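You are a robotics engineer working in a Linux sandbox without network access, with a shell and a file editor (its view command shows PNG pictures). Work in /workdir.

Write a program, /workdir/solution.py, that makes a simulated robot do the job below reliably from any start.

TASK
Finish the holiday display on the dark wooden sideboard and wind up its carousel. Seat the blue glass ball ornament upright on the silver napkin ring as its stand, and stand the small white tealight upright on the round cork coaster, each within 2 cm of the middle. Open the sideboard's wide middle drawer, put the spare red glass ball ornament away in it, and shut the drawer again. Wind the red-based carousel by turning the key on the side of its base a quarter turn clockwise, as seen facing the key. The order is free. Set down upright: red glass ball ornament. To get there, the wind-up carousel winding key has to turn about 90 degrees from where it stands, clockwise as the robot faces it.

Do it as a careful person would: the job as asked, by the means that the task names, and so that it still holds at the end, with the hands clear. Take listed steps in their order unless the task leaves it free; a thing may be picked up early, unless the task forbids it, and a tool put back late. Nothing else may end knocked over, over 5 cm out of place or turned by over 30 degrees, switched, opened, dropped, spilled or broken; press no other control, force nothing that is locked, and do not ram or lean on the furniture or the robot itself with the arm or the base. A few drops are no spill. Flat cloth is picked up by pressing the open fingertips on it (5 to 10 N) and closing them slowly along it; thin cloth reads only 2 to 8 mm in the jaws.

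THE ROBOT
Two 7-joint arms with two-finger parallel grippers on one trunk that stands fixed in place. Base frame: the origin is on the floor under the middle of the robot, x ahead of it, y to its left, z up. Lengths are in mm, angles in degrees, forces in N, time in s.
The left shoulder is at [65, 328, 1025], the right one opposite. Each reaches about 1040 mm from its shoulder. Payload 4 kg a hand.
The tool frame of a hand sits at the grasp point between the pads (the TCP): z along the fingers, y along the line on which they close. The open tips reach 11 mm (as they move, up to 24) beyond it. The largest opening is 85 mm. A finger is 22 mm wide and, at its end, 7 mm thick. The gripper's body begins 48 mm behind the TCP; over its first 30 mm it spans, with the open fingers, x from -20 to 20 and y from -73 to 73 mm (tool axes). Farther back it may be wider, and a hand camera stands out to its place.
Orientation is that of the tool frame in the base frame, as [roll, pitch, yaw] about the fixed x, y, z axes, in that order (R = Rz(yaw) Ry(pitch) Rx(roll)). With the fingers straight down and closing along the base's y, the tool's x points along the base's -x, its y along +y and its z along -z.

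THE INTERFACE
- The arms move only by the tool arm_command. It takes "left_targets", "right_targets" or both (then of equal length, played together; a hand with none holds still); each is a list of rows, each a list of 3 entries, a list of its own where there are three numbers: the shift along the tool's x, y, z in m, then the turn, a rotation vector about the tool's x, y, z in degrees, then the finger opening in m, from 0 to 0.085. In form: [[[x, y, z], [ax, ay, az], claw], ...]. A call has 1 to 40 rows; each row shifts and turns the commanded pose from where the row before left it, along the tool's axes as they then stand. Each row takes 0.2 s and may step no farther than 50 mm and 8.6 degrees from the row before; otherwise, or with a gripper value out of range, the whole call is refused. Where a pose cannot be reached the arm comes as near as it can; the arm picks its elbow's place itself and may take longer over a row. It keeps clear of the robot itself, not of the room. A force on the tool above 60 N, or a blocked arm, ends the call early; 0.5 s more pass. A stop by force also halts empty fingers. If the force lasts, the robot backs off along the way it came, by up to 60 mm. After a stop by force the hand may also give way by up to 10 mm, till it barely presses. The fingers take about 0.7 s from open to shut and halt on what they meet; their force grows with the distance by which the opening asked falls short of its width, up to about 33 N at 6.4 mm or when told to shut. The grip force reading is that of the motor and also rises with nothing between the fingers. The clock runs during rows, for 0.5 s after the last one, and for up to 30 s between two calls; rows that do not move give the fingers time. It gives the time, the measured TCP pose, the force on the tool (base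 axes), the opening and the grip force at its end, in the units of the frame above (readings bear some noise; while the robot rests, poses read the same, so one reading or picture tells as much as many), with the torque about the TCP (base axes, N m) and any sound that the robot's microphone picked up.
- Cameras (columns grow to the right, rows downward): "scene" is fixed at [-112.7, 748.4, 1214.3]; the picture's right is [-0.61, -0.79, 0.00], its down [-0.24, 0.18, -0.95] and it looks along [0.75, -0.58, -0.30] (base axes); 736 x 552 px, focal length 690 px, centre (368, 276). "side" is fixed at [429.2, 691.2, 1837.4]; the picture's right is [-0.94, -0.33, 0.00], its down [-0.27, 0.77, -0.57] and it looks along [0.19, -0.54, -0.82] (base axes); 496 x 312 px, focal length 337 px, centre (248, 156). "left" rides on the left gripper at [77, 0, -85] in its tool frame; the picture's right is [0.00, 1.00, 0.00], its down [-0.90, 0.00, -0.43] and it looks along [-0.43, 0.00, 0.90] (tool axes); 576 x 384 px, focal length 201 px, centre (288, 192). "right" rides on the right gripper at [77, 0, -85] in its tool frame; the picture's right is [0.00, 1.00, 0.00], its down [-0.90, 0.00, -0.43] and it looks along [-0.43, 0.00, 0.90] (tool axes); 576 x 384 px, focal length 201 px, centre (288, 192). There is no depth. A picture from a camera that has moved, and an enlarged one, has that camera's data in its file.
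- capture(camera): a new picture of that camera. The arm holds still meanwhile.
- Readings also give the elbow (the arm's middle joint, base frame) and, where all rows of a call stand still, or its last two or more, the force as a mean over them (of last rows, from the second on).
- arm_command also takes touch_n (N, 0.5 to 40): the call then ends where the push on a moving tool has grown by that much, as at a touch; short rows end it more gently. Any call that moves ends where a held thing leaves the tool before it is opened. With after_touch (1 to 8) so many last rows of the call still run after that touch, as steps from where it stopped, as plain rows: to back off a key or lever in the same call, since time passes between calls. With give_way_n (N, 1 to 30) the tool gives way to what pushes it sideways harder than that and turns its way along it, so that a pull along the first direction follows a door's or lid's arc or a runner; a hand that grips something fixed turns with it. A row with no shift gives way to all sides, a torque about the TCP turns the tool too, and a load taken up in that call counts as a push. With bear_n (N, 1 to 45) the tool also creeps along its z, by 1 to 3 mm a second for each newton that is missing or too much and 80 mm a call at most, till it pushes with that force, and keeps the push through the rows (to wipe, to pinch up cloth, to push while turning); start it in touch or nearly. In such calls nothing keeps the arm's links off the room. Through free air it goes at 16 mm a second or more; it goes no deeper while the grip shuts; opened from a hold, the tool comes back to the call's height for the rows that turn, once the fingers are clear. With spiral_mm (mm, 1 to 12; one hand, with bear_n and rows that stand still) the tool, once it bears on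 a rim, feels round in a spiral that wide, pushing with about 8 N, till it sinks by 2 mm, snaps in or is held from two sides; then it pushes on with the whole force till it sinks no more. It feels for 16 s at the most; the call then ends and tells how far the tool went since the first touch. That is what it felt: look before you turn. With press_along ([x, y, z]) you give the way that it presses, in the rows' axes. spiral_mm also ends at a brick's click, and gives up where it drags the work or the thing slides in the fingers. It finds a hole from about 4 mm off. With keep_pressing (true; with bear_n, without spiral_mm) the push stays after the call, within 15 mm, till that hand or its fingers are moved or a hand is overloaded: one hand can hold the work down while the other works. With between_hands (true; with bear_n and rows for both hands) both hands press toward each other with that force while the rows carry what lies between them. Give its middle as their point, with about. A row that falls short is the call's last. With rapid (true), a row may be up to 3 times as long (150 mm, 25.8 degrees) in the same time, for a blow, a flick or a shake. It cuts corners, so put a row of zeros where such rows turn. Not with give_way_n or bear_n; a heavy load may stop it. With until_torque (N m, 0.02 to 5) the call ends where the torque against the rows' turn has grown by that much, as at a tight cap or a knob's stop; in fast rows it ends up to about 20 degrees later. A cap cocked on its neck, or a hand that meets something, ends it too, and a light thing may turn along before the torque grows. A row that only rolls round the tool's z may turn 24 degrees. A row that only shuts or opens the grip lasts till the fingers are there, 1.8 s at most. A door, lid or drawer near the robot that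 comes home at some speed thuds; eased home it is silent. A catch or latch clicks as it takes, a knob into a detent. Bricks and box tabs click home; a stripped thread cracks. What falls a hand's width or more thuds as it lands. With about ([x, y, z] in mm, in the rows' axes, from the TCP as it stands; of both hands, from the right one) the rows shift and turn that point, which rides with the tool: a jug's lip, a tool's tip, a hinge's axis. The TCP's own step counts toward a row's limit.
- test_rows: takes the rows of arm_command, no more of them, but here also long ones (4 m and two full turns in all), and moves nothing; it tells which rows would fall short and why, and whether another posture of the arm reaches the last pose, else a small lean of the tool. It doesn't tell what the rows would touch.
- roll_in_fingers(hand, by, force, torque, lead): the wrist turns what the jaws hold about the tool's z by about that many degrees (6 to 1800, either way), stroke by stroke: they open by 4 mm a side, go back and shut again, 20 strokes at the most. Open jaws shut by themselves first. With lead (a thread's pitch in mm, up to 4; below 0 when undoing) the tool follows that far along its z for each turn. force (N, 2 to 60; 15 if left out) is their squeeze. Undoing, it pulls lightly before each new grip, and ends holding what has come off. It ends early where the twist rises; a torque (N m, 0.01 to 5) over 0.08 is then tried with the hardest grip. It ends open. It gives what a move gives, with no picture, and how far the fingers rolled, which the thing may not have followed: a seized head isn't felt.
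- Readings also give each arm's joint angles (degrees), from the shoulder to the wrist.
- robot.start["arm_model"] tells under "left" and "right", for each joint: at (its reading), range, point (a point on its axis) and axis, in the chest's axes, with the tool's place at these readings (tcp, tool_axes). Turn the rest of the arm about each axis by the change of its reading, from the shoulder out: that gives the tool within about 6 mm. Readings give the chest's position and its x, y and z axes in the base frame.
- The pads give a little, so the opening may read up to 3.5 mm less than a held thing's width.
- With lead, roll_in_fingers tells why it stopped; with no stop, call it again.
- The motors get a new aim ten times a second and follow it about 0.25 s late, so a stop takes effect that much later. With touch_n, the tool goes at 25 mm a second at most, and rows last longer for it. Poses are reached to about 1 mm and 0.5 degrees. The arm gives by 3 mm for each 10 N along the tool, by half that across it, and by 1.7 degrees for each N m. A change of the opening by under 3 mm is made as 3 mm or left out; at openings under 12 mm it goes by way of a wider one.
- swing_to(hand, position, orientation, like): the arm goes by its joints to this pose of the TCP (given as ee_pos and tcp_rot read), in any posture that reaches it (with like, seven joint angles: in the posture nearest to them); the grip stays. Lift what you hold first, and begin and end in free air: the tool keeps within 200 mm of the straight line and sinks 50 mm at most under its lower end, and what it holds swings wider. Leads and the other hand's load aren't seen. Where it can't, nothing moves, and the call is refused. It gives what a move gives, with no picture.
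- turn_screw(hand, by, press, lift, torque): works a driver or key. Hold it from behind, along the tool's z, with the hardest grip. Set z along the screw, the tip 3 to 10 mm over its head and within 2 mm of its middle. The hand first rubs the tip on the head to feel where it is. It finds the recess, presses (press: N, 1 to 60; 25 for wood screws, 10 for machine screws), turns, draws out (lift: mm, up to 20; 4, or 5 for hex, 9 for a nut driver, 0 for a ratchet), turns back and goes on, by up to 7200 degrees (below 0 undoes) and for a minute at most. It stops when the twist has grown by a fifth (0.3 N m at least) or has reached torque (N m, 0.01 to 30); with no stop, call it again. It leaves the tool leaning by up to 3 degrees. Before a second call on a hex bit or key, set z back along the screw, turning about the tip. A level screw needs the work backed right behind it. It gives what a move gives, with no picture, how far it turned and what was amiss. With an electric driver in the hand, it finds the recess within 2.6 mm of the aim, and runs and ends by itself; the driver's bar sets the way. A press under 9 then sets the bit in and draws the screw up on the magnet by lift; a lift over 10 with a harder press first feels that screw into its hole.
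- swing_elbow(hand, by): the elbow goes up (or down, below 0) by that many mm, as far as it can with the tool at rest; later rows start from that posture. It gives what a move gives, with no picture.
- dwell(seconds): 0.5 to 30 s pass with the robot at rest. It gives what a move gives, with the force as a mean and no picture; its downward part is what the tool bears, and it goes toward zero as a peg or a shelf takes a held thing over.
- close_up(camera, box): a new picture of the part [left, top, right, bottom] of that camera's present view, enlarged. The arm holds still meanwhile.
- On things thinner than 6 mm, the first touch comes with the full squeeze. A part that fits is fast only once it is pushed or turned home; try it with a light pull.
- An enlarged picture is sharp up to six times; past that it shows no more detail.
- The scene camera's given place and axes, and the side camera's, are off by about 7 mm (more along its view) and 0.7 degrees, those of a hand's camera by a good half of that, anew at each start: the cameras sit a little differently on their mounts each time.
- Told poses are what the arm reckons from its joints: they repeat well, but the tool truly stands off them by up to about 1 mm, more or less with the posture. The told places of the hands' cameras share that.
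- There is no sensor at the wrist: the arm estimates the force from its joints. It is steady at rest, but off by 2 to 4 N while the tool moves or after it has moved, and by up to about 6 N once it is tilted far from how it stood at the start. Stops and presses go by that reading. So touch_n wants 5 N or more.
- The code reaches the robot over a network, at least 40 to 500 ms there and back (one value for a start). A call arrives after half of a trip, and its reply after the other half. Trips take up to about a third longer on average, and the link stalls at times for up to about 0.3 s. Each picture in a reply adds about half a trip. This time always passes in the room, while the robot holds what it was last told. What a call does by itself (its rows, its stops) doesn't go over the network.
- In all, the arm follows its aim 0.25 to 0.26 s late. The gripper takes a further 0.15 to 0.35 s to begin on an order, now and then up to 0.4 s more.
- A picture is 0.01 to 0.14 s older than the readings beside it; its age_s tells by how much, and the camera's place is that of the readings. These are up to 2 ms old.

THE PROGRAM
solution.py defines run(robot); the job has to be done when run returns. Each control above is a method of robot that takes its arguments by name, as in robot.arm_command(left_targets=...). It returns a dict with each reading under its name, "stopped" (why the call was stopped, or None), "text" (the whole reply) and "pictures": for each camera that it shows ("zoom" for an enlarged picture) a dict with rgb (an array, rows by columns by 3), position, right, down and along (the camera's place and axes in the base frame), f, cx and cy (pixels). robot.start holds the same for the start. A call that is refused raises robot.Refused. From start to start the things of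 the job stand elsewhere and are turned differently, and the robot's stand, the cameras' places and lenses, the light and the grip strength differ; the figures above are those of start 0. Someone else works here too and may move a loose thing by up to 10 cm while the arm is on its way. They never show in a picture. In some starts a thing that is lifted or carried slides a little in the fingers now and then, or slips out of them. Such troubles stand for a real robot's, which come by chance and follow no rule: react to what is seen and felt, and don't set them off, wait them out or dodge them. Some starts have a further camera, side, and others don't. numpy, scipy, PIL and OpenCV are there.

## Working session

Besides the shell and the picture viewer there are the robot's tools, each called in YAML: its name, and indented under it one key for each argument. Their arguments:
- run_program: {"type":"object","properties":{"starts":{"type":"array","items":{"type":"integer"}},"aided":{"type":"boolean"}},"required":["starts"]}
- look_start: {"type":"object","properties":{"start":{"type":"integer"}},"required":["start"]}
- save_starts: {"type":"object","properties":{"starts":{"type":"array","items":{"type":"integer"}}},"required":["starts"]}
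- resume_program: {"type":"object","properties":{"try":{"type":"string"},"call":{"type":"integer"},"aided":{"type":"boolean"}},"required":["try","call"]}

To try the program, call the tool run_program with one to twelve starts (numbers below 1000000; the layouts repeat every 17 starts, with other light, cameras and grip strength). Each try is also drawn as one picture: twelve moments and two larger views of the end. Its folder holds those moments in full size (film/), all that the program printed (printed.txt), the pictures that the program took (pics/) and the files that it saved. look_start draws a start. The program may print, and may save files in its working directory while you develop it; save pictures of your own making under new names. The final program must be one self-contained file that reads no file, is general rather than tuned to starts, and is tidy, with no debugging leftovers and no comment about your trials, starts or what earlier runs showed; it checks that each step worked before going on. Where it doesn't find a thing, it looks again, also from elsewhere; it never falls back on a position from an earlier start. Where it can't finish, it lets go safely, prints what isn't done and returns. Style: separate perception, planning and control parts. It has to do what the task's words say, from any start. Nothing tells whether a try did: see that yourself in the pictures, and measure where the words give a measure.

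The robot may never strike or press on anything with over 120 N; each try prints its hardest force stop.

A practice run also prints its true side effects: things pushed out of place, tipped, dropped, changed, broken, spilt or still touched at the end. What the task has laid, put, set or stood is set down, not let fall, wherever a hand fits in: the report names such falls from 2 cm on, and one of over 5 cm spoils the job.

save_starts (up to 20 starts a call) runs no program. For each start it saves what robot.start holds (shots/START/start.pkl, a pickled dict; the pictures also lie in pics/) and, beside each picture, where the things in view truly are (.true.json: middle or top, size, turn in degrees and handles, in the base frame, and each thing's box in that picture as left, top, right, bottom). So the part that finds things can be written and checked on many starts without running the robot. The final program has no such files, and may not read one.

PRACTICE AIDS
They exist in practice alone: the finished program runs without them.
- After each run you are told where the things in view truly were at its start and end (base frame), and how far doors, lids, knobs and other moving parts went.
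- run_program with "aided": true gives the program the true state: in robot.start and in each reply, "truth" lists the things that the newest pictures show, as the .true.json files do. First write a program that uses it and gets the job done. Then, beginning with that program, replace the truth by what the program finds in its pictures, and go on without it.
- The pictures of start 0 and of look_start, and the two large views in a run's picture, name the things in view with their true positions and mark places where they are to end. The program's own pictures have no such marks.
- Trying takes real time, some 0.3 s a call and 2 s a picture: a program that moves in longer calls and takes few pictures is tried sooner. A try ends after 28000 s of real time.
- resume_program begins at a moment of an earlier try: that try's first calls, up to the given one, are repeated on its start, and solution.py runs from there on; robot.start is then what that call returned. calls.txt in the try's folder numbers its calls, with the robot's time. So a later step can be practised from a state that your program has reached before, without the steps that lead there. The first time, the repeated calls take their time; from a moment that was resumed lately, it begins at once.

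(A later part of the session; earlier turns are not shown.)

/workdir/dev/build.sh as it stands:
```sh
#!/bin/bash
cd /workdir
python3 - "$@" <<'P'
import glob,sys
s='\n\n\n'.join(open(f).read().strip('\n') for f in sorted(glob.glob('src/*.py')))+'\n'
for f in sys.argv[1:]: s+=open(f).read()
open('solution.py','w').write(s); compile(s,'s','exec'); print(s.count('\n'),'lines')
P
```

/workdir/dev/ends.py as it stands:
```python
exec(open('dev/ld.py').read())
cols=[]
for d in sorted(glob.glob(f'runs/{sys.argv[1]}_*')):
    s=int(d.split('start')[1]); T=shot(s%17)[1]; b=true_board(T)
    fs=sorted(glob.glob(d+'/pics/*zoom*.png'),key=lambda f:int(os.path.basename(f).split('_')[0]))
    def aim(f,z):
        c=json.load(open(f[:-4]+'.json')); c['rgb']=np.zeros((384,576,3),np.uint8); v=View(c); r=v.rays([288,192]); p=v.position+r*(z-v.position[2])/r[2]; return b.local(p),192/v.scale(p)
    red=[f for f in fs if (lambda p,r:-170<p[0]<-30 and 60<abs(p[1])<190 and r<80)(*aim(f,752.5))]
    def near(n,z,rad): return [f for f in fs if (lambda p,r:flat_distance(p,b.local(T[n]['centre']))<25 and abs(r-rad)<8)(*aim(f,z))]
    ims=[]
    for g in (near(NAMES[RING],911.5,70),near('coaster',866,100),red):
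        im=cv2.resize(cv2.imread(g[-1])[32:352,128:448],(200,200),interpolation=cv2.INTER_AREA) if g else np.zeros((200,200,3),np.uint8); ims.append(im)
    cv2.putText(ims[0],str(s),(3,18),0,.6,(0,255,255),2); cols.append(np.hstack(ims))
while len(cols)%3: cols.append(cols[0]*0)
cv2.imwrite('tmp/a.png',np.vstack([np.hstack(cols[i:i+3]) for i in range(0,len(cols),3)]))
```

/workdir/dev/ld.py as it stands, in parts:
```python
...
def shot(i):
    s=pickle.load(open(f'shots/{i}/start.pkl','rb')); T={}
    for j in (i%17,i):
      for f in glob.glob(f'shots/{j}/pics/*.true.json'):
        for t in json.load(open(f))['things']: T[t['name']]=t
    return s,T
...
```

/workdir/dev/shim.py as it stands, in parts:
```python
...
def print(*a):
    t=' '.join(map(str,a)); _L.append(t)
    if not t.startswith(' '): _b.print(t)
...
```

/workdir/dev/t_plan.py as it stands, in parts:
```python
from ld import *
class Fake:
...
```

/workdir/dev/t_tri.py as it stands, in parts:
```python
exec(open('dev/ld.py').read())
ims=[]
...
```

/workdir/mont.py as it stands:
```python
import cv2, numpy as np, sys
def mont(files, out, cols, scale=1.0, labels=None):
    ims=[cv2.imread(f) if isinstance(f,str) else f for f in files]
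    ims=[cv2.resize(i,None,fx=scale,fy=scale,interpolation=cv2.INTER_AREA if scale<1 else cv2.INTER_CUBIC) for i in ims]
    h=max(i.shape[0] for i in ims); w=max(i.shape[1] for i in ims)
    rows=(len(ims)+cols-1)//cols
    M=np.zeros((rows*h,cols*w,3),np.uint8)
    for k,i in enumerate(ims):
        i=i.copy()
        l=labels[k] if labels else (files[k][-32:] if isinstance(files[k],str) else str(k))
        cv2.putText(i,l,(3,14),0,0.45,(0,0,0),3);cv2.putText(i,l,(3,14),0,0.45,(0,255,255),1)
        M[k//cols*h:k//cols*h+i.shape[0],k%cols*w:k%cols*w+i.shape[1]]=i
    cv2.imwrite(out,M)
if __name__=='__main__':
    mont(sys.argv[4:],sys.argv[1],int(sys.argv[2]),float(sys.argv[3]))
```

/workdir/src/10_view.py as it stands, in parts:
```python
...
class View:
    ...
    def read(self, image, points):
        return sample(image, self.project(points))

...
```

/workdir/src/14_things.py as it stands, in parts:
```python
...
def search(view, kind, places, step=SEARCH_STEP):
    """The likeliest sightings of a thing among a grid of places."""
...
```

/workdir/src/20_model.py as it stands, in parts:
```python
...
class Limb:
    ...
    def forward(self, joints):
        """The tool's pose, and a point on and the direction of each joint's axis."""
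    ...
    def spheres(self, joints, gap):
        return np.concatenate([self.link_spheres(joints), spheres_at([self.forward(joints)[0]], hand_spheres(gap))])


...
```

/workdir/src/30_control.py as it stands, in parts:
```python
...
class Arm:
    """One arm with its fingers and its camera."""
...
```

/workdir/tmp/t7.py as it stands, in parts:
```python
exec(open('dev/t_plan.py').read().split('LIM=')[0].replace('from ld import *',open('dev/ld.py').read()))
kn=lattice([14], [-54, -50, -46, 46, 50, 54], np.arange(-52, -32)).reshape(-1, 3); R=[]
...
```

```bash
cd /workdir && sed -n 52,70p runs/022_start2019/log.txt | cut -c1-150; python3 - <<'E'
exec(open('dev/t_plan.py').read().split('LIM=')[0].replace('from ld import *',open('dev/ld.py').read()))
import re
s,T=shot(13); a=Arm(Fake(s),'left')
L=open('runs/022_start2019/log.txt').read().split('\n')[:67]
Q=[np.array(re.search(r' q\[(.*?)\]',l).group(1).split(),float) for l in L if ' l swing' in l or ' l arm_c' in l][-2:]
ball=np.array([808,345,889.5])
for q in np.linspace(*Q,11):
    sp=a.limb.spheres(q,85); print(a.limb.forward(q)[0].p,(np.linalg.norm(sp[:,:3]-ball,axis=1)-sp[:,3]-30).min().round())
E
```

```text
  126 r swing dq 0 p[ 417.3  299.4 1001.5] q[ 70  48   0  48  27  68 -63] F[ 1.  -0.9  0.8] g85.2/0.0  
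   #19 bare 121
   #20 sight red ornament [554.1 393.6 752.5] s0.15 err[-253.9   48.6] tilt 0 foot 860.0
   #21 sight red ornament [543.4 263.5 752.5] s0.17 err[-264.6  -81.5] tilt 0 foot 860.0
   #22 sight red ornament [590.2 389.7 752.5] s0.09 err[-217.8   44.7] tilt 0 foot 860.0
  130 r swing dq 1 p[ 573.1  181.1 1085.7] q[ 60  43   1  50  38  68 -69] F[1.6 0.5 1.5] g85.2/0.0  
   #23 sight red ornament [808.9 345.6 889.5] s0.68 err[0.9 0.6] tilt 0 foot 860.0
     cap 1
   #24 sight blue ornament [853.3 246.4 889.5] s0.72 err[0.3 0.4] tilt 0 foot 860.0
     cap 1
   #25 sight coaster [729.9 129.4 866. ] s0.72 err[-0.1  1.4] tilt 0 foot 860.0
   #26 sight napkin ring [858.4  41.  888. ] s0.63 err[-0.6  1. ] tilt 0 foot 860.0
   #27 sight tealight [695.2 238.2 875. ] s0.61 err[1.2 1.2] tilt 0 foot 860.0
 PLAN transfers [('l', 3.7), ('l', 3.7), ('l', 3.8), ('l', 3.9)] [ 55.1 -33.1 -76.6] [ 40.5 -50.  -76.6]
  140 r swing dq 1 p[ 399.1 -379.3 1249.7] q[-14 -15   1  89  -7  77  14] F[1.1 0.3 0.6] g85.2/0.2  
  144 l swing dq 3 p[808.8 345.1 967.3] q[  1  46  26  68 -62  53  76] F[-0.8 -0.3 -0.5] g85.2/0.1  
  145 l arm_c rows 1  p[808.6 345.5 967.6] q[  1  46  26  68 -62  53  76] F[-0.6 -0.4 -0.5] g77.2/0.1  
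   #28 sight red ornament [809.3 349.7 889.5] s0.12 err[ 12.3 -58.3] tilt 37 foot 844.0
  148 l arm_c rows 2  p[808.5 346.  988.4] q[  1  45  27  66 -60  55  74] F[-1.1 -0.6 -0.9] g77.2/0.2  
[ 402.7  459.1 1245.5] 501.0
[ 449.5  458.  1236.1] 464.0
[ 496.3  454.9 1223.1] 426.0
[ 542.8  449.5 1206. ] 385.0
[ 588.4  441.8 1184.8] 341.0
[ 632.4  431.6 1159.1] 293.0
[ 674.3  418.8 1129.2] 244.0
[ 713.4  403.4 1095.1] 194.0
[ 749.1  385.5 1057.2] 144.0
[ 780.9  365.3 1015.9] 95.0
[808.3 343.1 971.7] 50.0
```

```bash
cd /workdir && dev/build.sh && cp solution.py tmp/solution_023.py && python3 -m pyflakes solution.py 2>&1 | head; awk 'length>120' solution.py | wc -l; grep -n "shim\|pickle\|truth\|open(" solution.py; python3 -c "
import random; random.seed(5)
L=[]
for r in range(6):
    o=list(range(17)); random.shuffle(o)
    L+=[random.randrange(200,58000)*17+k for k in o]
for i in range(0,96,12): print(L[i:i+12])"
```

```text
1700 lines
python3.13: No module named pyflakes
0
[970952, 278105, 427605, 609201, 116995, 642830, 281185, 18006, 818013, 244851, 458132, 314782]
[206257, 969848, 856506, 437285, 181211, 224986, 604156, 979501, 758589, 700524, 231541, 205791]
[772840, 222747, 430338, 336288, 27437, 405797, 465661, 188301, 165720, 297315, 209268, 539536]
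[529870, 788480, 199622, 66901, 288829, 28867, 838751, 401857, 944690, 453827, 23537, 615124]
[881029, 470026, 411368, 867506, 519069, 123782, 660454, 837215, 873508, 891605, 412617, 961181]
[333016, 44209, 485777, 104986, 235686, 383017, 574804, 683939, 805701, 57489, 93592, 672590]
[597811, 455600, 38855, 267827, 828475, 665138, 386462, 923992, 282165, 511069, 728642, 473284]
[165642, 944534, 472043, 331853, 160709, 508260, 694601, 952901, 192004, 585184, 508700, 547249]
```

run_program:
  starts: [970952,278105,427605,609201,116995,642830,281185,18006,818013,244851,458132,314782]

```text
start 970952: the program ran to its end; ended at 352 s after 184 calls; force stops 0; side effects: none; picture: runs/023_start970952/film.png
truly, at the start (base frame, mm): lowboy middle drawer middle [802.0, 325.0, 749.0], slid to 0.0 (shut 0.0, open 320.0); blue glass ornament middle [838.0, 110.0, 892.0], turned 64.0 degrees; sterling napkin ring middle [847.0, 19.0, 874.0], turned 100.0 degrees; tealight middle [682.0, 211.0, 868.0], turned -42.0 degrees; coaster middle [720.0, 87.0, 863.0], turned 67.0 degrees; red glass ornament middle [790.0, 329.0, 892.0], turned -2.0 degrees; wind-up carousel winding key middle [668.0, -183.0, 892.0], turned to 0.1 degrees (shut 0.0, open 360.0); wind-up carousel platform middle [770.0, -170.0, 997.0], turned to -0.0 degrees (shut 0.0, open 360.0)
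truly, at the end (base frame, mm): lowboy middle drawer middle [802.0, 325.0, 749.0], slid to 0.0 (shut 0.0, open 320.0); blue glass ornament middle [847.0, 18.0, 915.0], turned 74.0 degrees; sterling napkin ring middle [847.0, 18.0, 874.0], turned 100.0 degrees; tealight middle [720.0, 87.0, 874.0], turned -62.0 degrees; coaster middle [720.0, 87.0, 863.0], turned 67.0 degrees; red glass ornament middle [810.0, 475.0, 755.0], turned 8.0 degrees; wind-up carousel winding key middle [668.0, -169.0, 879.0], turned to 88.8 degrees (shut 0.0, open 360.0)
truly, parts that move: lowboy middle drawer slides from 0 (shut) to 320 (open) mm: 0 at the start, 0 to 237.6 on the way, 0 at the end; wind-up carousel winding key turns from 0 (shut) to 360 (open) degrees: 0.1 at the start, 0.1 to 88.8 on the way, 88.8 at the end; wind-up carousel platform turns from 0 (shut) to 360 (open) degrees: -0 at the start, -0 to 227.8 on the way, 227.8 at the end; lowboy upper right drawer slides from 0 (shut) to 320 (open) mm: 0 at the start, 0 to 0 on the way, 0 at the end; lowboy lower right drawer slides from 0 (shut) to 320 (open) mm: 0 at the start, 0 to 0 on the way, 0 at the end; lowboy upper left drawer slides from 0 (shut) to 320 (open) mm: 0 at the start, 0 to 0 on the way, 0 at the end
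The job is done.

start 278105: the program ran to its end; ended at 322 s after 181 calls; force stops 0; side effects: none; picture: runs/023_start278105/film.png
truly, at the start (base frame, mm): lowboy middle drawer middle [902.0, 275.0, 749.0], slid to 0.0 (shut 0.0, open 320.0); blue glass ornament middle [965.0, -18.0, 892.0], turned -168.0 degrees; sterling napkin ring middle [820.0, -87.0, 874.0], turned 180.0 degrees; tealight middle [878.0, 255.0, 868.0], turned -21.0 degrees; coaster middle [804.0, 52.0, 863.0], turned 139.0 degrees; red glass ornament middle [945.0, 113.0, 892.0], turned -65.0 degrees; wind-up carousel winding key middle [768.0, -233.0, 892.0], turned to 0.1 degrees (shut 0.0, open 360.0)
truly, at the end (base frame, mm): lowboy middle drawer middle [902.0, 275.0, 749.0], slid to 0.0 (shut 0.0, open 320.0); blue glass ornament middle [820.0, -87.0, 915.0], turned -178.0 degrees; sterling napkin ring middle [820.0, -88.0, 874.0], turned 180.0 degrees; tealight middle [803.0, 51.0, 874.0], turned -31.0 degrees; coaster middle [804.0, 51.0, 863.0], turned 139.0 degrees; red glass ornament middle [892.0, 143.0, 755.0], turned -116.0 degrees; wind-up carousel winding key middle [768.0, -217.0, 879.0], turned to 87.4 degrees (shut 0.0, open 360.0)
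truly, parts that move: lowboy middle drawer slides from 0 (shut) to 320 (open) mm: 0 at the start, 0 to 238.7 on the way, 0 at the end; wind-up carousel winding key turns from 0 (shut) to 360 (open) degrees: 0.1 at the start, 0.1 to 87.4 on the way, 87.4 at the end; lowboy upper right drawer slides from 0 (shut) to 320 (open) mm: 0 at the start, 0 to 0 on the way, 0 at the end; wind-up carousel platform turns from 0 (shut) to 360 (open) degrees: -0 at the start, -0 to 219.5 on the way, 219.5 at the end; lowboy lower right drawer slides from 0 (shut) to 320 (open) mm: 0 at the start, 0 to 0 on the way, 0 at the end
The job is done.

start 427605: the program ran to its end; ended at 322 s after 183 calls; force stops 0; side effects: none; picture: runs/023_start427605/film.png
truly, at the start (base frame, mm): lowboy middle drawer middle [802.0, 275.0, 749.0], slid to 0.0 (shut 0.0, open 320.0); blue glass ornament middle [779.0, -72.0, 892.0], turned 167.0 degrees; sterling napkin ring middle [690.0, -81.0, 874.0], turned 178.0 degrees; tealight middle [782.0, 176.0, 868.0], turned 158.0 degrees; coaster middle [720.0, 52.0, 863.0], turned 180.0 degrees; red glass ornament middle [869.0, 34.0, 892.0], turned -66.0 degrees; wind-up carousel winding key middle [668.0, -233.0, 892.0], turned to 0.1 degrees (shut 0.0, open 360.0); wind-up carousel platform middle [770.0, -220.0, 997.0], turned to -0.0 degrees (shut 0.0, open 360.0); wind-up carousel middle [770.0, -220.0, 887.0], turned -90.0 degrees
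truly, at the end (base frame, mm): lowboy middle drawer middle [802.0, 275.0, 749.0], slid to 0.0 (shut 0.0, open 320.0); blue glass ornament middle [690.0, -80.0, 915.0], turned 177.0 degrees; sterling napkin ring middle [691.0, -80.0, 874.0], turned 178.0 degrees; tealight middle [720.0, 52.0, 874.0], turned 148.0 degrees; coaster middle [720.0, 52.0, 863.0], turned 180.0 degrees; red glass ornament middle [816.0, 134.0, 755.0], turned -85.0 degrees; wind-up carousel winding key middle [668.0, -220.0, 879.0], turned to 87.5 degrees (shut 0.0, open 360.0)
truly, parts that move: lowboy middle drawer slides from 0 (shut) to 320 (open) mm: 0 at the start, 0 to 241.7 on the way, 0 at the end; wind-up carousel winding key turns from 0 (shut) to 360 (open) degrees: 0.1 at the start, 0.1 to 87.5 on the way, 87.5 at the end; wind-up carousel platform turns from 0 (shut) to 360 (open) degrees: -0 at the start, -0 to 236.4 on the way, 236.4 at the end; lowboy upper right drawer slides from 0 (shut) to 320 (open) mm: 0 at the start, 0 to 0 on the way, 0 at the end; lowboy lower right drawer slides from 0 (shut) to 320 (open) mm: 0 at the start, 0 to 0 on the way, 0 at the end
The job is done.

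start 609201: the program ran to its end; ended at 317 s after 177 calls; force stops 0; side effects: none; picture: runs/023_start609201/film.png
truly, at the start (base frame, mm): lowboy middle drawer middle [802.0, 325.0, 749.0], slid to 0.0 (shut 0.0, open 320.0); blue glass ornament middle [845.0, 70.0, 892.0], turned 65.0 degrees; sterling napkin ring middle [732.0, 0.0, 874.0], turned -180.0 degrees; tealight middle [741.0, 219.0, 868.0], turned 59.0 degrees; coaster middle [687.0, 113.0, 863.0], turned -90.0 degrees; red glass ornament middle [847.0, 305.0, 892.0], turned -9.0 degrees; wind-up carousel winding key middle [668.0, -183.0, 892.0], turned to 0.1 degrees (shut 0.0, open 360.0); wind-up carousel platform middle [770.0, -170.0, 997.0], turned to -0.0 degrees (shut 0.0, open 360.0)
truly, at the end (base frame, mm): lowboy middle drawer middle [802.0, 325.0, 749.0], slid to 0.0 (shut 0.0, open 320.0); blue glass ornament middle [732.0, 1.0, 915.0], turned 54.0 degrees; sterling napkin ring middle [732.0, 1.0, 874.0], turned -180.0 degrees; tealight middle [686.0, 114.0, 874.0], turned 38.0 degrees; coaster middle [687.0, 113.0, 863.0], turned -90.0 degrees; red glass ornament middle [801.0, 468.0, 755.0], turned 11.0 degrees; wind-up carousel winding key middle [668.0, -168.0, 879.0], turned to 92.0 degrees (shut 0.0, open 360.0)
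truly, parts that move: lowboy middle drawer slides from 0 (shut) to 320 (open) mm: 0 at the start, 0 to 237.4 on the way, 0 at the end; wind-up carousel winding key turns from 0 (shut) to 360 (open) degrees: 0.1 at the start, 0.1 to 92 on the way, 92 at the end; wind-up carousel platform turns from 0 (shut) to 360 (open) degrees: -0 at the start, -0 to 207 on the way, 207 at the end; lowboy upper right drawer slides from 0 (shut) to 320 (open) mm: 0 at the start, 0 to 0 on the way, 0 at the end; lowboy lower right drawer slides from 0 (shut) to 320 (open) mm: 0 at the start, 0 to 0 on the way, 0 at the end; lowboy upper left drawer slides from 0 (shut) to 320 (open) mm: 0 at the start, 0 to 0 on the way, 0 at the end
The job is done.

start 116995: the program ran to its end; ended at 430 s after 231 calls; force stops 0; side effects: none; picture: runs/023_start116995/film.png
truly, at the start (base frame, mm): lowboy middle drawer middle [852.0, 275.0, 749.0], slid to 0.0 (shut 0.0, open 320.0); blue glass ornament middle [863.0, 6.0, 892.0], turned -136.0 degrees; sterling napkin ring middle [759.0, -35.0, 874.0], turned -7.0 degrees; tealight middle [842.0, 329.0, 868.0], turned -25.0 degrees; coaster middle [742.0, 110.0, 863.0], turned -162.0 degrees; red glass ornament middle [874.0, 218.0, 892.0], turned -19.0 degrees; wind-up carousel winding key middle [718.0, -233.0, 892.0], turned to 0.1 degrees (shut 0.0, open 360.0)
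truly, at the end (base frame, mm): lowboy middle drawer middle [852.0, 275.0, 749.0], slid to 0.0 (shut 0.0, open 320.0); blue glass ornament middle [760.0, -36.0, 915.0], turned -126.0 degrees; sterling napkin ring middle [760.0, -36.0, 874.0], turned -8.0 degrees; tealight middle [741.0, 110.0, 874.0], turned -46.0 degrees; coaster middle [742.0, 110.0, 863.0], turned -162.0 degrees; red glass ornament middle [848.0, 137.0, 755.0], turned -25.0 degrees; wind-up carousel winding key middle [718.0, -219.0, 879.0], turned to 87.8 degrees (shut 0.0, open 360.0)
truly, parts that move: lowboy middle drawer slides from 0 (shut) to 320 (open) mm: 0 at the start, 0 to 239.1 on the way, 0 at the end; wind-up carousel winding key turns from 0 (shut) to 360 (open) degrees: 0.1 at the start, 0.1 to 87.8 on the way, 87.8 at the end; wind-up carousel platform turns from 0 (shut) to 360 (open) degrees: -0 at the start, -0 to 202.7 on the way, 202.7 at the end; lowboy upper right drawer slides from 0 (shut) to 320 (open) mm: 0 at the start, 0 to 0 on the way, 0 at the end; lowboy lower right drawer slides from 0 (shut) to 320 (open) mm: 0 at the start, 0 to 0 on the way, 0 at the end
While trying to put the red ornament into the drawer: the red ornament is no longer where it was seen.
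While trying to stand the tealight on the coaster: the left hand was stopped in row 11 (left hand): the held thing left the tool; the commanded pose is now the measured one.
The job is done.

start 642830: the program ran to its end; ended at 341 s after 183 calls; force stops 0; side effects: none; picture: runs/023_start642830/film.png
truly, at the start (base frame, mm): lowboy middle drawer middle [867.0, -337.0, 749.0], slid to 0.0 (shut 0.0, open 320.0); blue glass ornament middle [692.0, -515.0, 892.0], turned -174.0 degrees; sterling napkin ring middle [607.0, -474.0, 874.0], turned -69.0 degrees; tealight middle [870.0, -255.0, 868.0], turned -160.0 degrees; coaster middle [651.0, -382.0, 863.0], turned 135.0 degrees; red glass ornament middle [822.0, -313.0, 892.0], turned 153.0 degrees; wind-up carousel winding key middle [414.0, -602.0, 892.0], turned to 0.1 degrees (shut 0.0, open 360.0); wind-up carousel platform middle [495.0, -665.0, 997.0], turned to -0.0 degrees (shut 0.0, open 360.0); wind-up carousel middle [495.0, -665.0, 887.0], turned -135.0 degrees; village chapel middle [719.0, -674.0, 984.0], turned -145.0 degrees; village boathouse middle [598.0, -800.0, 914.0], turned -136.0 degrees
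truly, at the end (base frame, mm): lowboy middle drawer middle [867.0, -337.0, 749.0], slid to 0.0 (shut 0.0, open 320.0); blue glass ornament middle [608.0, -474.0, 915.0], turned -175.0 degrees; sterling napkin ring middle [608.0, -474.0, 874.0], turned -69.0 degrees; tealight middle [650.0, -381.0, 874.0], turned 140.0 degrees; coaster middle [650.0, -382.0, 863.0], turned 135.0 degrees; red glass ornament middle [967.0, -240.0, 755.0], turned 143.0 degrees; wind-up carousel winding key middle [424.0, -592.0, 879.0], turned to 93.5 degrees (shut 0.0, open 360.0); wind-up carousel platform middle [495.0, -665.0, 997.0], turned to 213.1 degrees (shut 0.0, open 360.0)
truly, parts that move: lowboy middle drawer slides from 0 (shut) to 320 (open) mm: 0 at the start, 0 to 242.2 on the way, 0 at the end; wind-up carousel winding key turns from 0 (shut) to 360 (open) degrees: 0.1 at the start, 0.1 to 93.5 on the way, 93.5 at the end; wind-up carousel platform turns from 0 (shut) to 360 (open) degrees: -0 at the start, -0 to 213.1 on the way, 213.1 at the end; lowboy upper right drawer slides from 0 (shut) to 320 (open) mm: 0 at the start, 0 to 0 on the way, 0 at the end; lowboy lower right drawer slides from 0 (shut) to 320 (open) mm: 0 at the start, 0 to 0 on the way, 0 at the end; lowboy upper left drawer slides from 0 (shut) to 320 (open) mm: 0 at the start, 0 to 0 on the way, 0 at the end
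The job is done.

start 281185: the program ran to its end; ended at 337 s after 184 calls; force stops 0; side effects: none; picture: runs/023_start281185/film.png
truly, at the start (base frame, mm): lowboy middle drawer middle [852.0, 275.0, 749.0], slid to 0.0 (shut 0.0, open 320.0); blue glass ornament middle [919.0, 55.0, 892.0], turned 33.0 degrees; sterling napkin ring middle [762.0, -9.0, 874.0], turned 103.0 degrees; tealight middle [751.0, 420.0, 868.0], turned -107.0 degrees; coaster middle [771.0, 104.0, 863.0], turned -45.0 degrees; red glass ornament middle [856.0, 329.0, 892.0], turned 88.0 degrees; wind-up carousel winding key middle [718.0, -233.0, 892.0], turned to 0.1 degrees (shut 0.0, open 360.0); wind-up carousel platform middle [820.0, -220.0, 997.0], turned to -0.0 degrees (shut 0.0, open 360.0); wind-up carousel middle [820.0, -220.0, 887.0], turned -90.0 degrees
truly, at the end (base frame, mm): lowboy middle drawer middle [852.0, 275.0, 749.0], slid to 0.0 (shut 0.0, open 320.0); blue glass ornament middle [763.0, -9.0, 915.0], turned 53.0 degrees; sterling napkin ring middle [763.0, -9.0, 874.0], turned 103.0 degrees; tealight middle [770.0, 103.0, 874.0], turned -117.0 degrees; coaster middle [771.0, 103.0, 863.0], turned -45.0 degrees; red glass ornament middle [863.0, 415.0, 755.0], turned 80.0 degrees; wind-up carousel winding key middle [718.0, -217.0, 879.0], turned to 90.5 degrees (shut 0.0, open 360.0)
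truly, parts that move: lowboy middle drawer slides from 0 (shut) to 320 (open) mm: 0 at the start, 0 to 239.4 on the way, 0 at the end; wind-up carousel winding key turns from 0 (shut) to 360 (open) degrees: 0.1 at the start, 0.1 to 90.5 on the way, 90.5 at the end; wind-up carousel platform turns from 0 (shut) to 360 (open) degrees: -0 at the start, -0 to 230.7 on the way, 230.7 at the end; lowboy upper right drawer slides from 0 (shut) to 320 (open) mm: 0 at the start, 0 to 0 on the way, 0 at the end; lowboy lower right drawer slides from 0 (shut) to 320 (open) mm: 0 at the start, 0 to 0 on the way, 0 at the end; lowboy upper left drawer slides from 0 (shut) to 320 (open) mm: 0 at the start, 0 to 0 on the way, 0 at the end; lowboy lower left drawer slides from 0 (shut) to 320 (open) mm: 0 at the start, 0 to 0 on the way, 0 at the end
The job is done.

start 18006: the program ran to its end; ended at 333 s after 197 calls; force stops 0; side effects: none; picture: runs/023_start18006/film.png
truly, at the start (base frame, mm): lowboy middle drawer middle [852.0, 375.0, 749.0], slid to 0.0 (shut 0.0, open 320.0); blue glass ornament middle [895.0, 71.0, 892.0], turned -59.0 degrees; sterling napkin ring middle [780.0, 48.0, 874.0], turned 17.0 degrees; tealight middle [760.0, 465.0, 868.0], turned -6.0 degrees; coaster middle [795.0, 202.0, 863.0], turned 168.0 degrees; red glass ornament middle [875.0, 328.0, 892.0], turned 29.0 degrees; wind-up carousel winding key middle [718.0, -133.0, 892.0], turned to 0.1 degrees (shut 0.0, open 360.0)
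truly, at the end (base frame, mm): lowboy middle drawer middle [852.0, 375.0, 749.0], slid to 0.0 (shut 0.0, open 320.0); blue glass ornament middle [781.0, 48.0, 915.0], turned -40.0 degrees; sterling napkin ring middle [781.0, 48.0, 874.0], turned 17.0 degrees; tealight middle [795.0, 202.0, 874.0], turned -13.0 degrees; coaster middle [796.0, 202.0, 863.0], turned 168.0 degrees; red glass ornament middle [851.0, 236.0, 755.0], turned -1.0 degrees; wind-up carousel winding key middle [718.0, -118.0, 879.0], turned to 89.1 degrees (shut 0.0, open 360.0)
truly, parts that move: lowboy middle drawer slides from 0 (shut) to 320 (open) mm: 0 at the start, 0 to 239 on the way, 0 at the end; wind-up carousel winding key turns from 0 (shut) to 360 (open) degrees: 0.1 at the start, 0.1 to 89.1 on the way, 89.1 at the end; wind-up carousel platform turns from 0 (shut) to 360 (open) degrees: -0 at the start, -0 to 211.1 on the way, 211.1 at the end; lowboy upper right drawer slides from 0 (shut) to 320 (open) mm: 0 at the start, 0 to 0 on the way, 0 at the end; lowboy lower right drawer slides from 0 (shut) to 320 (open) mm: 0 at the start, 0 to 0 on the way, 0 at the end
While trying to stand the tealight on the coaster: the tealight is no longer where it was seen.
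The job is done.

start 818013: the program ran to its end; ended at 338 s after 196 calls; force stops 0; side effects: none; picture: runs/023_start818013/film.png
truly, at the start (base frame, mm): lowboy middle drawer middle [902.0, 275.0, 749.0], slid to 0.0 (shut 0.0, open 320.0); blue glass ornament middle [885.0, -30.0, 892.0], turned -142.0 degrees; sterling napkin ring middle [802.0, -66.0, 874.0], turned -15.0 degrees; tealight middle [887.0, 142.0, 868.0], turned 91.0 degrees; coaster middle [795.0, 90.0, 863.0], turned 180.0 degrees; red glass ornament middle [844.0, 327.0, 892.0], turned -122.0 degrees; wind-up carousel winding key middle [768.0, -233.0, 892.0], turned to 0.1 degrees (shut 0.0, open 360.0); wind-up carousel platform middle [870.0, -220.0, 997.0], turned to -0.0 degrees (shut 0.0, open 360.0)
truly, at the end (base frame, mm): lowboy middle drawer middle [902.0, 275.0, 749.0], slid to 0.0 (shut 0.0, open 320.0); blue glass ornament middle [804.0, -67.0, 915.0], turned -129.0 degrees; sterling napkin ring middle [804.0, -68.0, 874.0], turned -15.0 degrees; tealight middle [794.0, 90.0, 874.0], turned 91.0 degrees; coaster middle [795.0, 90.0, 863.0], turned 180.0 degrees; red glass ornament middle [859.0, 402.0, 755.0], turned -81.0 degrees; wind-up carousel winding key middle [768.0, -217.0, 879.0], turned to 86.4 degrees (shut 0.0, open 360.0)
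truly, parts that move: lowboy middle drawer slides from 0 (shut) to 320 (open) mm: 0 at the start, 0 to 237.7 on the way, 0 at the end; wind-up carousel winding key turns from 0 (shut) to 360 (open) degrees: 0.1 at the start, 0.1 to 86.4 on the way, 86.4 at the end; wind-up carousel platform turns from 0 (shut) to 360 (open) degrees: -0 at the start, -0 to 252.1 on the way, 252.1 at the end; lowboy upper right drawer slides from 0 (shut) to 320 (open) mm: 0 at the start, 0 to 0 on the way, 0 at the end; lowboy lower right drawer slides from 0 (shut) to 320 (open) mm: 0 at the start, 0 to 0 on the way, 0 at the end; lowboy upper left drawer slides from 0 (shut) to 320 (open) mm: 0 at the start, 0 to 0 on the way, 0 at the end
While trying to seat the blue ornament on the ring: the blue ornament is no longer where it was seen.
The job is done.

start 244851: the program ran to its end; ended at 289 s after 178 calls; force stops 0; side effects: none; picture: runs/023_start244851/film.png
truly, at the start (base frame, mm): lowboy middle drawer middle [852.0, 375.0, 749.0], slid to 0.0 (shut 0.0, open 320.0); blue glass ornament middle [841.0, 90.0, 892.0], turned 180.0 degrees; sterling napkin ring middle [765.0, 81.0, 874.0], turned 177.0 degrees; tealight middle [771.0, 328.0, 868.0], turned 111.0 degrees; coaster middle [731.0, 190.0, 863.0], turned 180.0 degrees; red glass ornament middle [845.0, 207.0, 892.0], turned 175.0 degrees; wind-up carousel winding key middle [718.0, -133.0, 892.0], turned to 0.1 degrees (shut 0.0, open 360.0); wind-up carousel platform middle [820.0, -120.0, 997.0], turned to -0.0 degrees (shut 0.0, open 360.0); wind-up carousel middle [820.0, -120.0, 887.0], turned -90.0 degrees
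truly, at the end (base frame, mm): lowboy middle drawer middle [852.0, 375.0, 749.0], slid to 0.0 (shut 0.0, open 320.0); blue glass ornament middle [765.0, 82.0, 915.0], turned -180.0 degrees; sterling napkin ring middle [765.0, 82.0, 874.0], turned 177.0 degrees; tealight middle [729.0, 190.0, 874.0], turned 111.0 degrees; coaster middle [731.0, 190.0, 863.0], turned 180.0 degrees; red glass ornament middle [864.0, 234.0, 755.0], turned 166.0 degrees; wind-up carousel winding key middle [718.0, -119.0, 879.0], turned to 86.0 degrees (shut 0.0, open 360.0)
truly, parts that move: lowboy middle drawer slides from 0 (shut) to 320 (open) mm: 0 at the start, 0 to 240.3 on the way, 0 at the end; wind-up carousel winding key turns from 0 (shut) to 360 (open) degrees: 0.1 at the start, 0.1 to 86 on the way, 86 at the end; wind-up carousel platform turns from 0 (shut) to 360 (open) degrees: -0 at the start, -0 to 198.7 on the way, 198.7 at the end; lowboy upper right drawer slides from 0 (shut) to 320 (open) mm: 0 at the start, 0 to 0 on the way, 0 at the end; lowboy lower right drawer slides from 0 (shut) to 320 (open) mm: 0 at the start, 0 to 0 on the way, 0 at the end
The job is done.

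start 458132: the program ran to its end; ended at 310 s after 181 calls; force stops 0; side effects: none; picture: runs/023_start458132/film.png
truly, at the start (base frame, mm): lowboy middle drawer middle [852.0, 275.0, 749.0], slid to 0.0 (shut 0.0, open 320.0); blue glass ornament middle [858.0, 7.0, 892.0], turned 128.0 degrees; sterling napkin ring middle [734.0, -29.0, 874.0], turned -119.0 degrees; tealight middle [763.0, 289.0, 868.0], turned 160.0 degrees; coaster middle [748.0, 145.0, 863.0], turned 80.0 degrees; red glass ornament middle [896.0, 178.0, 892.0], turned 45.0 degrees; wind-up carousel winding key middle [718.0, -233.0, 892.0], turned to 0.1 degrees (shut 0.0, open 360.0)
truly, at the end (base frame, mm): lowboy middle drawer middle [852.0, 275.0, 749.0], slid to 0.0 (shut 0.0, open 320.0); blue glass ornament middle [733.0, -29.0, 915.0], turned 148.0 degrees; sterling napkin ring middle [733.0, -29.0, 874.0], turned -119.0 degrees; tealight middle [748.0, 144.0, 874.0], turned 161.0 degrees; coaster middle [748.0, 145.0, 863.0], turned 80.0 degrees; red glass ornament middle [863.0, 144.0, 755.0], turned 15.0 degrees; wind-up carousel winding key middle [718.0, -218.0, 879.0], turned to 89.7 degrees (shut 0.0, open 360.0)
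truly, parts that move: lowboy middle drawer slides from 0 (shut) to 320 (open) mm: 0 at the start, 0 to 239.2 on the way, 0 at the end; wind-up carousel winding key turns from 0 (shut) to 360 (open) degrees: 0.1 at the start, 0.1 to 89.7 on the way, 89.7 at the end; lowboy upper right drawer slides from 0 (shut) to 320 (open) mm: 0 at the start, 0 to 0 on the way, 0 at the end; wind-up carousel platform turns from 0 (shut) to 360 (open) degrees: -0 at the start, -0 to 221 on the way, 221 at the end; lowboy lower right drawer slides from 0 (shut) to 320 (open) mm: 0 at the start, 0 to 0 on the way, 0 at the end
The job is done.

start 314782: the program ran to its end; ended at 351 s after 180 calls; force stops 0; side effects: none; picture: runs/023_start314782/film.png
truly, at the start (base frame, mm): lowboy middle drawer middle [852.0, 375.0, 749.0], slid to 0.0 (shut 0.0, open 320.0); blue glass ornament middle [906.0, 123.0, 892.0], turned 123.0 degrees; sterling napkin ring middle [776.0, 66.0, 874.0], turned -173.0 degrees; tealight middle [805.0, 354.0, 868.0], turned -1.0 degrees; coaster middle [757.0, 210.0, 863.0], turned -74.0 degrees; red glass ornament middle [735.0, 377.0, 892.0], turned 178.0 degrees; wind-up carousel winding key middle [718.0, -133.0, 892.0], turned to 0.1 degrees (shut 0.0, open 360.0); wind-up carousel platform middle [820.0, -120.0, 997.0], turned to -0.0 degrees (shut 0.0, open 360.0); village fir tree middle [805.0, 493.0, 905.0], turned -180.0 degrees; wind-up carousel middle [820.0, -120.0, 887.0], turned -90.0 degrees
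truly, at the end (base frame, mm): lowboy middle drawer middle [852.0, 375.0, 749.0], slid to 0.0 (shut 0.0, open 320.0); blue glass ornament middle [778.0, 66.0, 915.0], turned 123.0 degrees; sterling napkin ring middle [778.0, 66.0, 874.0], turned -173.0 degrees; tealight middle [757.0, 209.0, 874.0], turned -1.0 degrees; coaster middle [757.0, 210.0, 863.0], turned -74.0 degrees; red glass ornament middle [851.0, 236.0, 755.0], turned 148.0 degrees; wind-up carousel winding key middle [718.0, -119.0, 879.0], turned to 88.6 degrees (shut 0.0, open 360.0)
truly, parts that move: lowboy middle drawer slides from 0 (shut) to 320 (open) mm: 0 at the start, 0 to 239.3 on the way, 0 at the end; wind-up carousel winding key turns from 0 (shut) to 360 (open) degrees: 0.1 at the start, 0.1 to 88.6 on the way, 88.6 at the end; wind-up carousel platform turns from 0 (shut) to 360 (open) degrees: -0 at the start, -0 to 205.6 on the way, 205.6 at the end; lowboy upper right drawer slides from 0 (shut) to 320 (open) mm: 0 at the start, 0 to 0 on the way, 0 at the end; lowboy lower right drawer slides from 0 (shut) to 320 (open) mm: 0 at the start, 0 to 0 on the way, 0 at the end
The job is done.
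```

```bash
cd /workdir && python3 dev/ends.py 023
```

```text
(no output)
```

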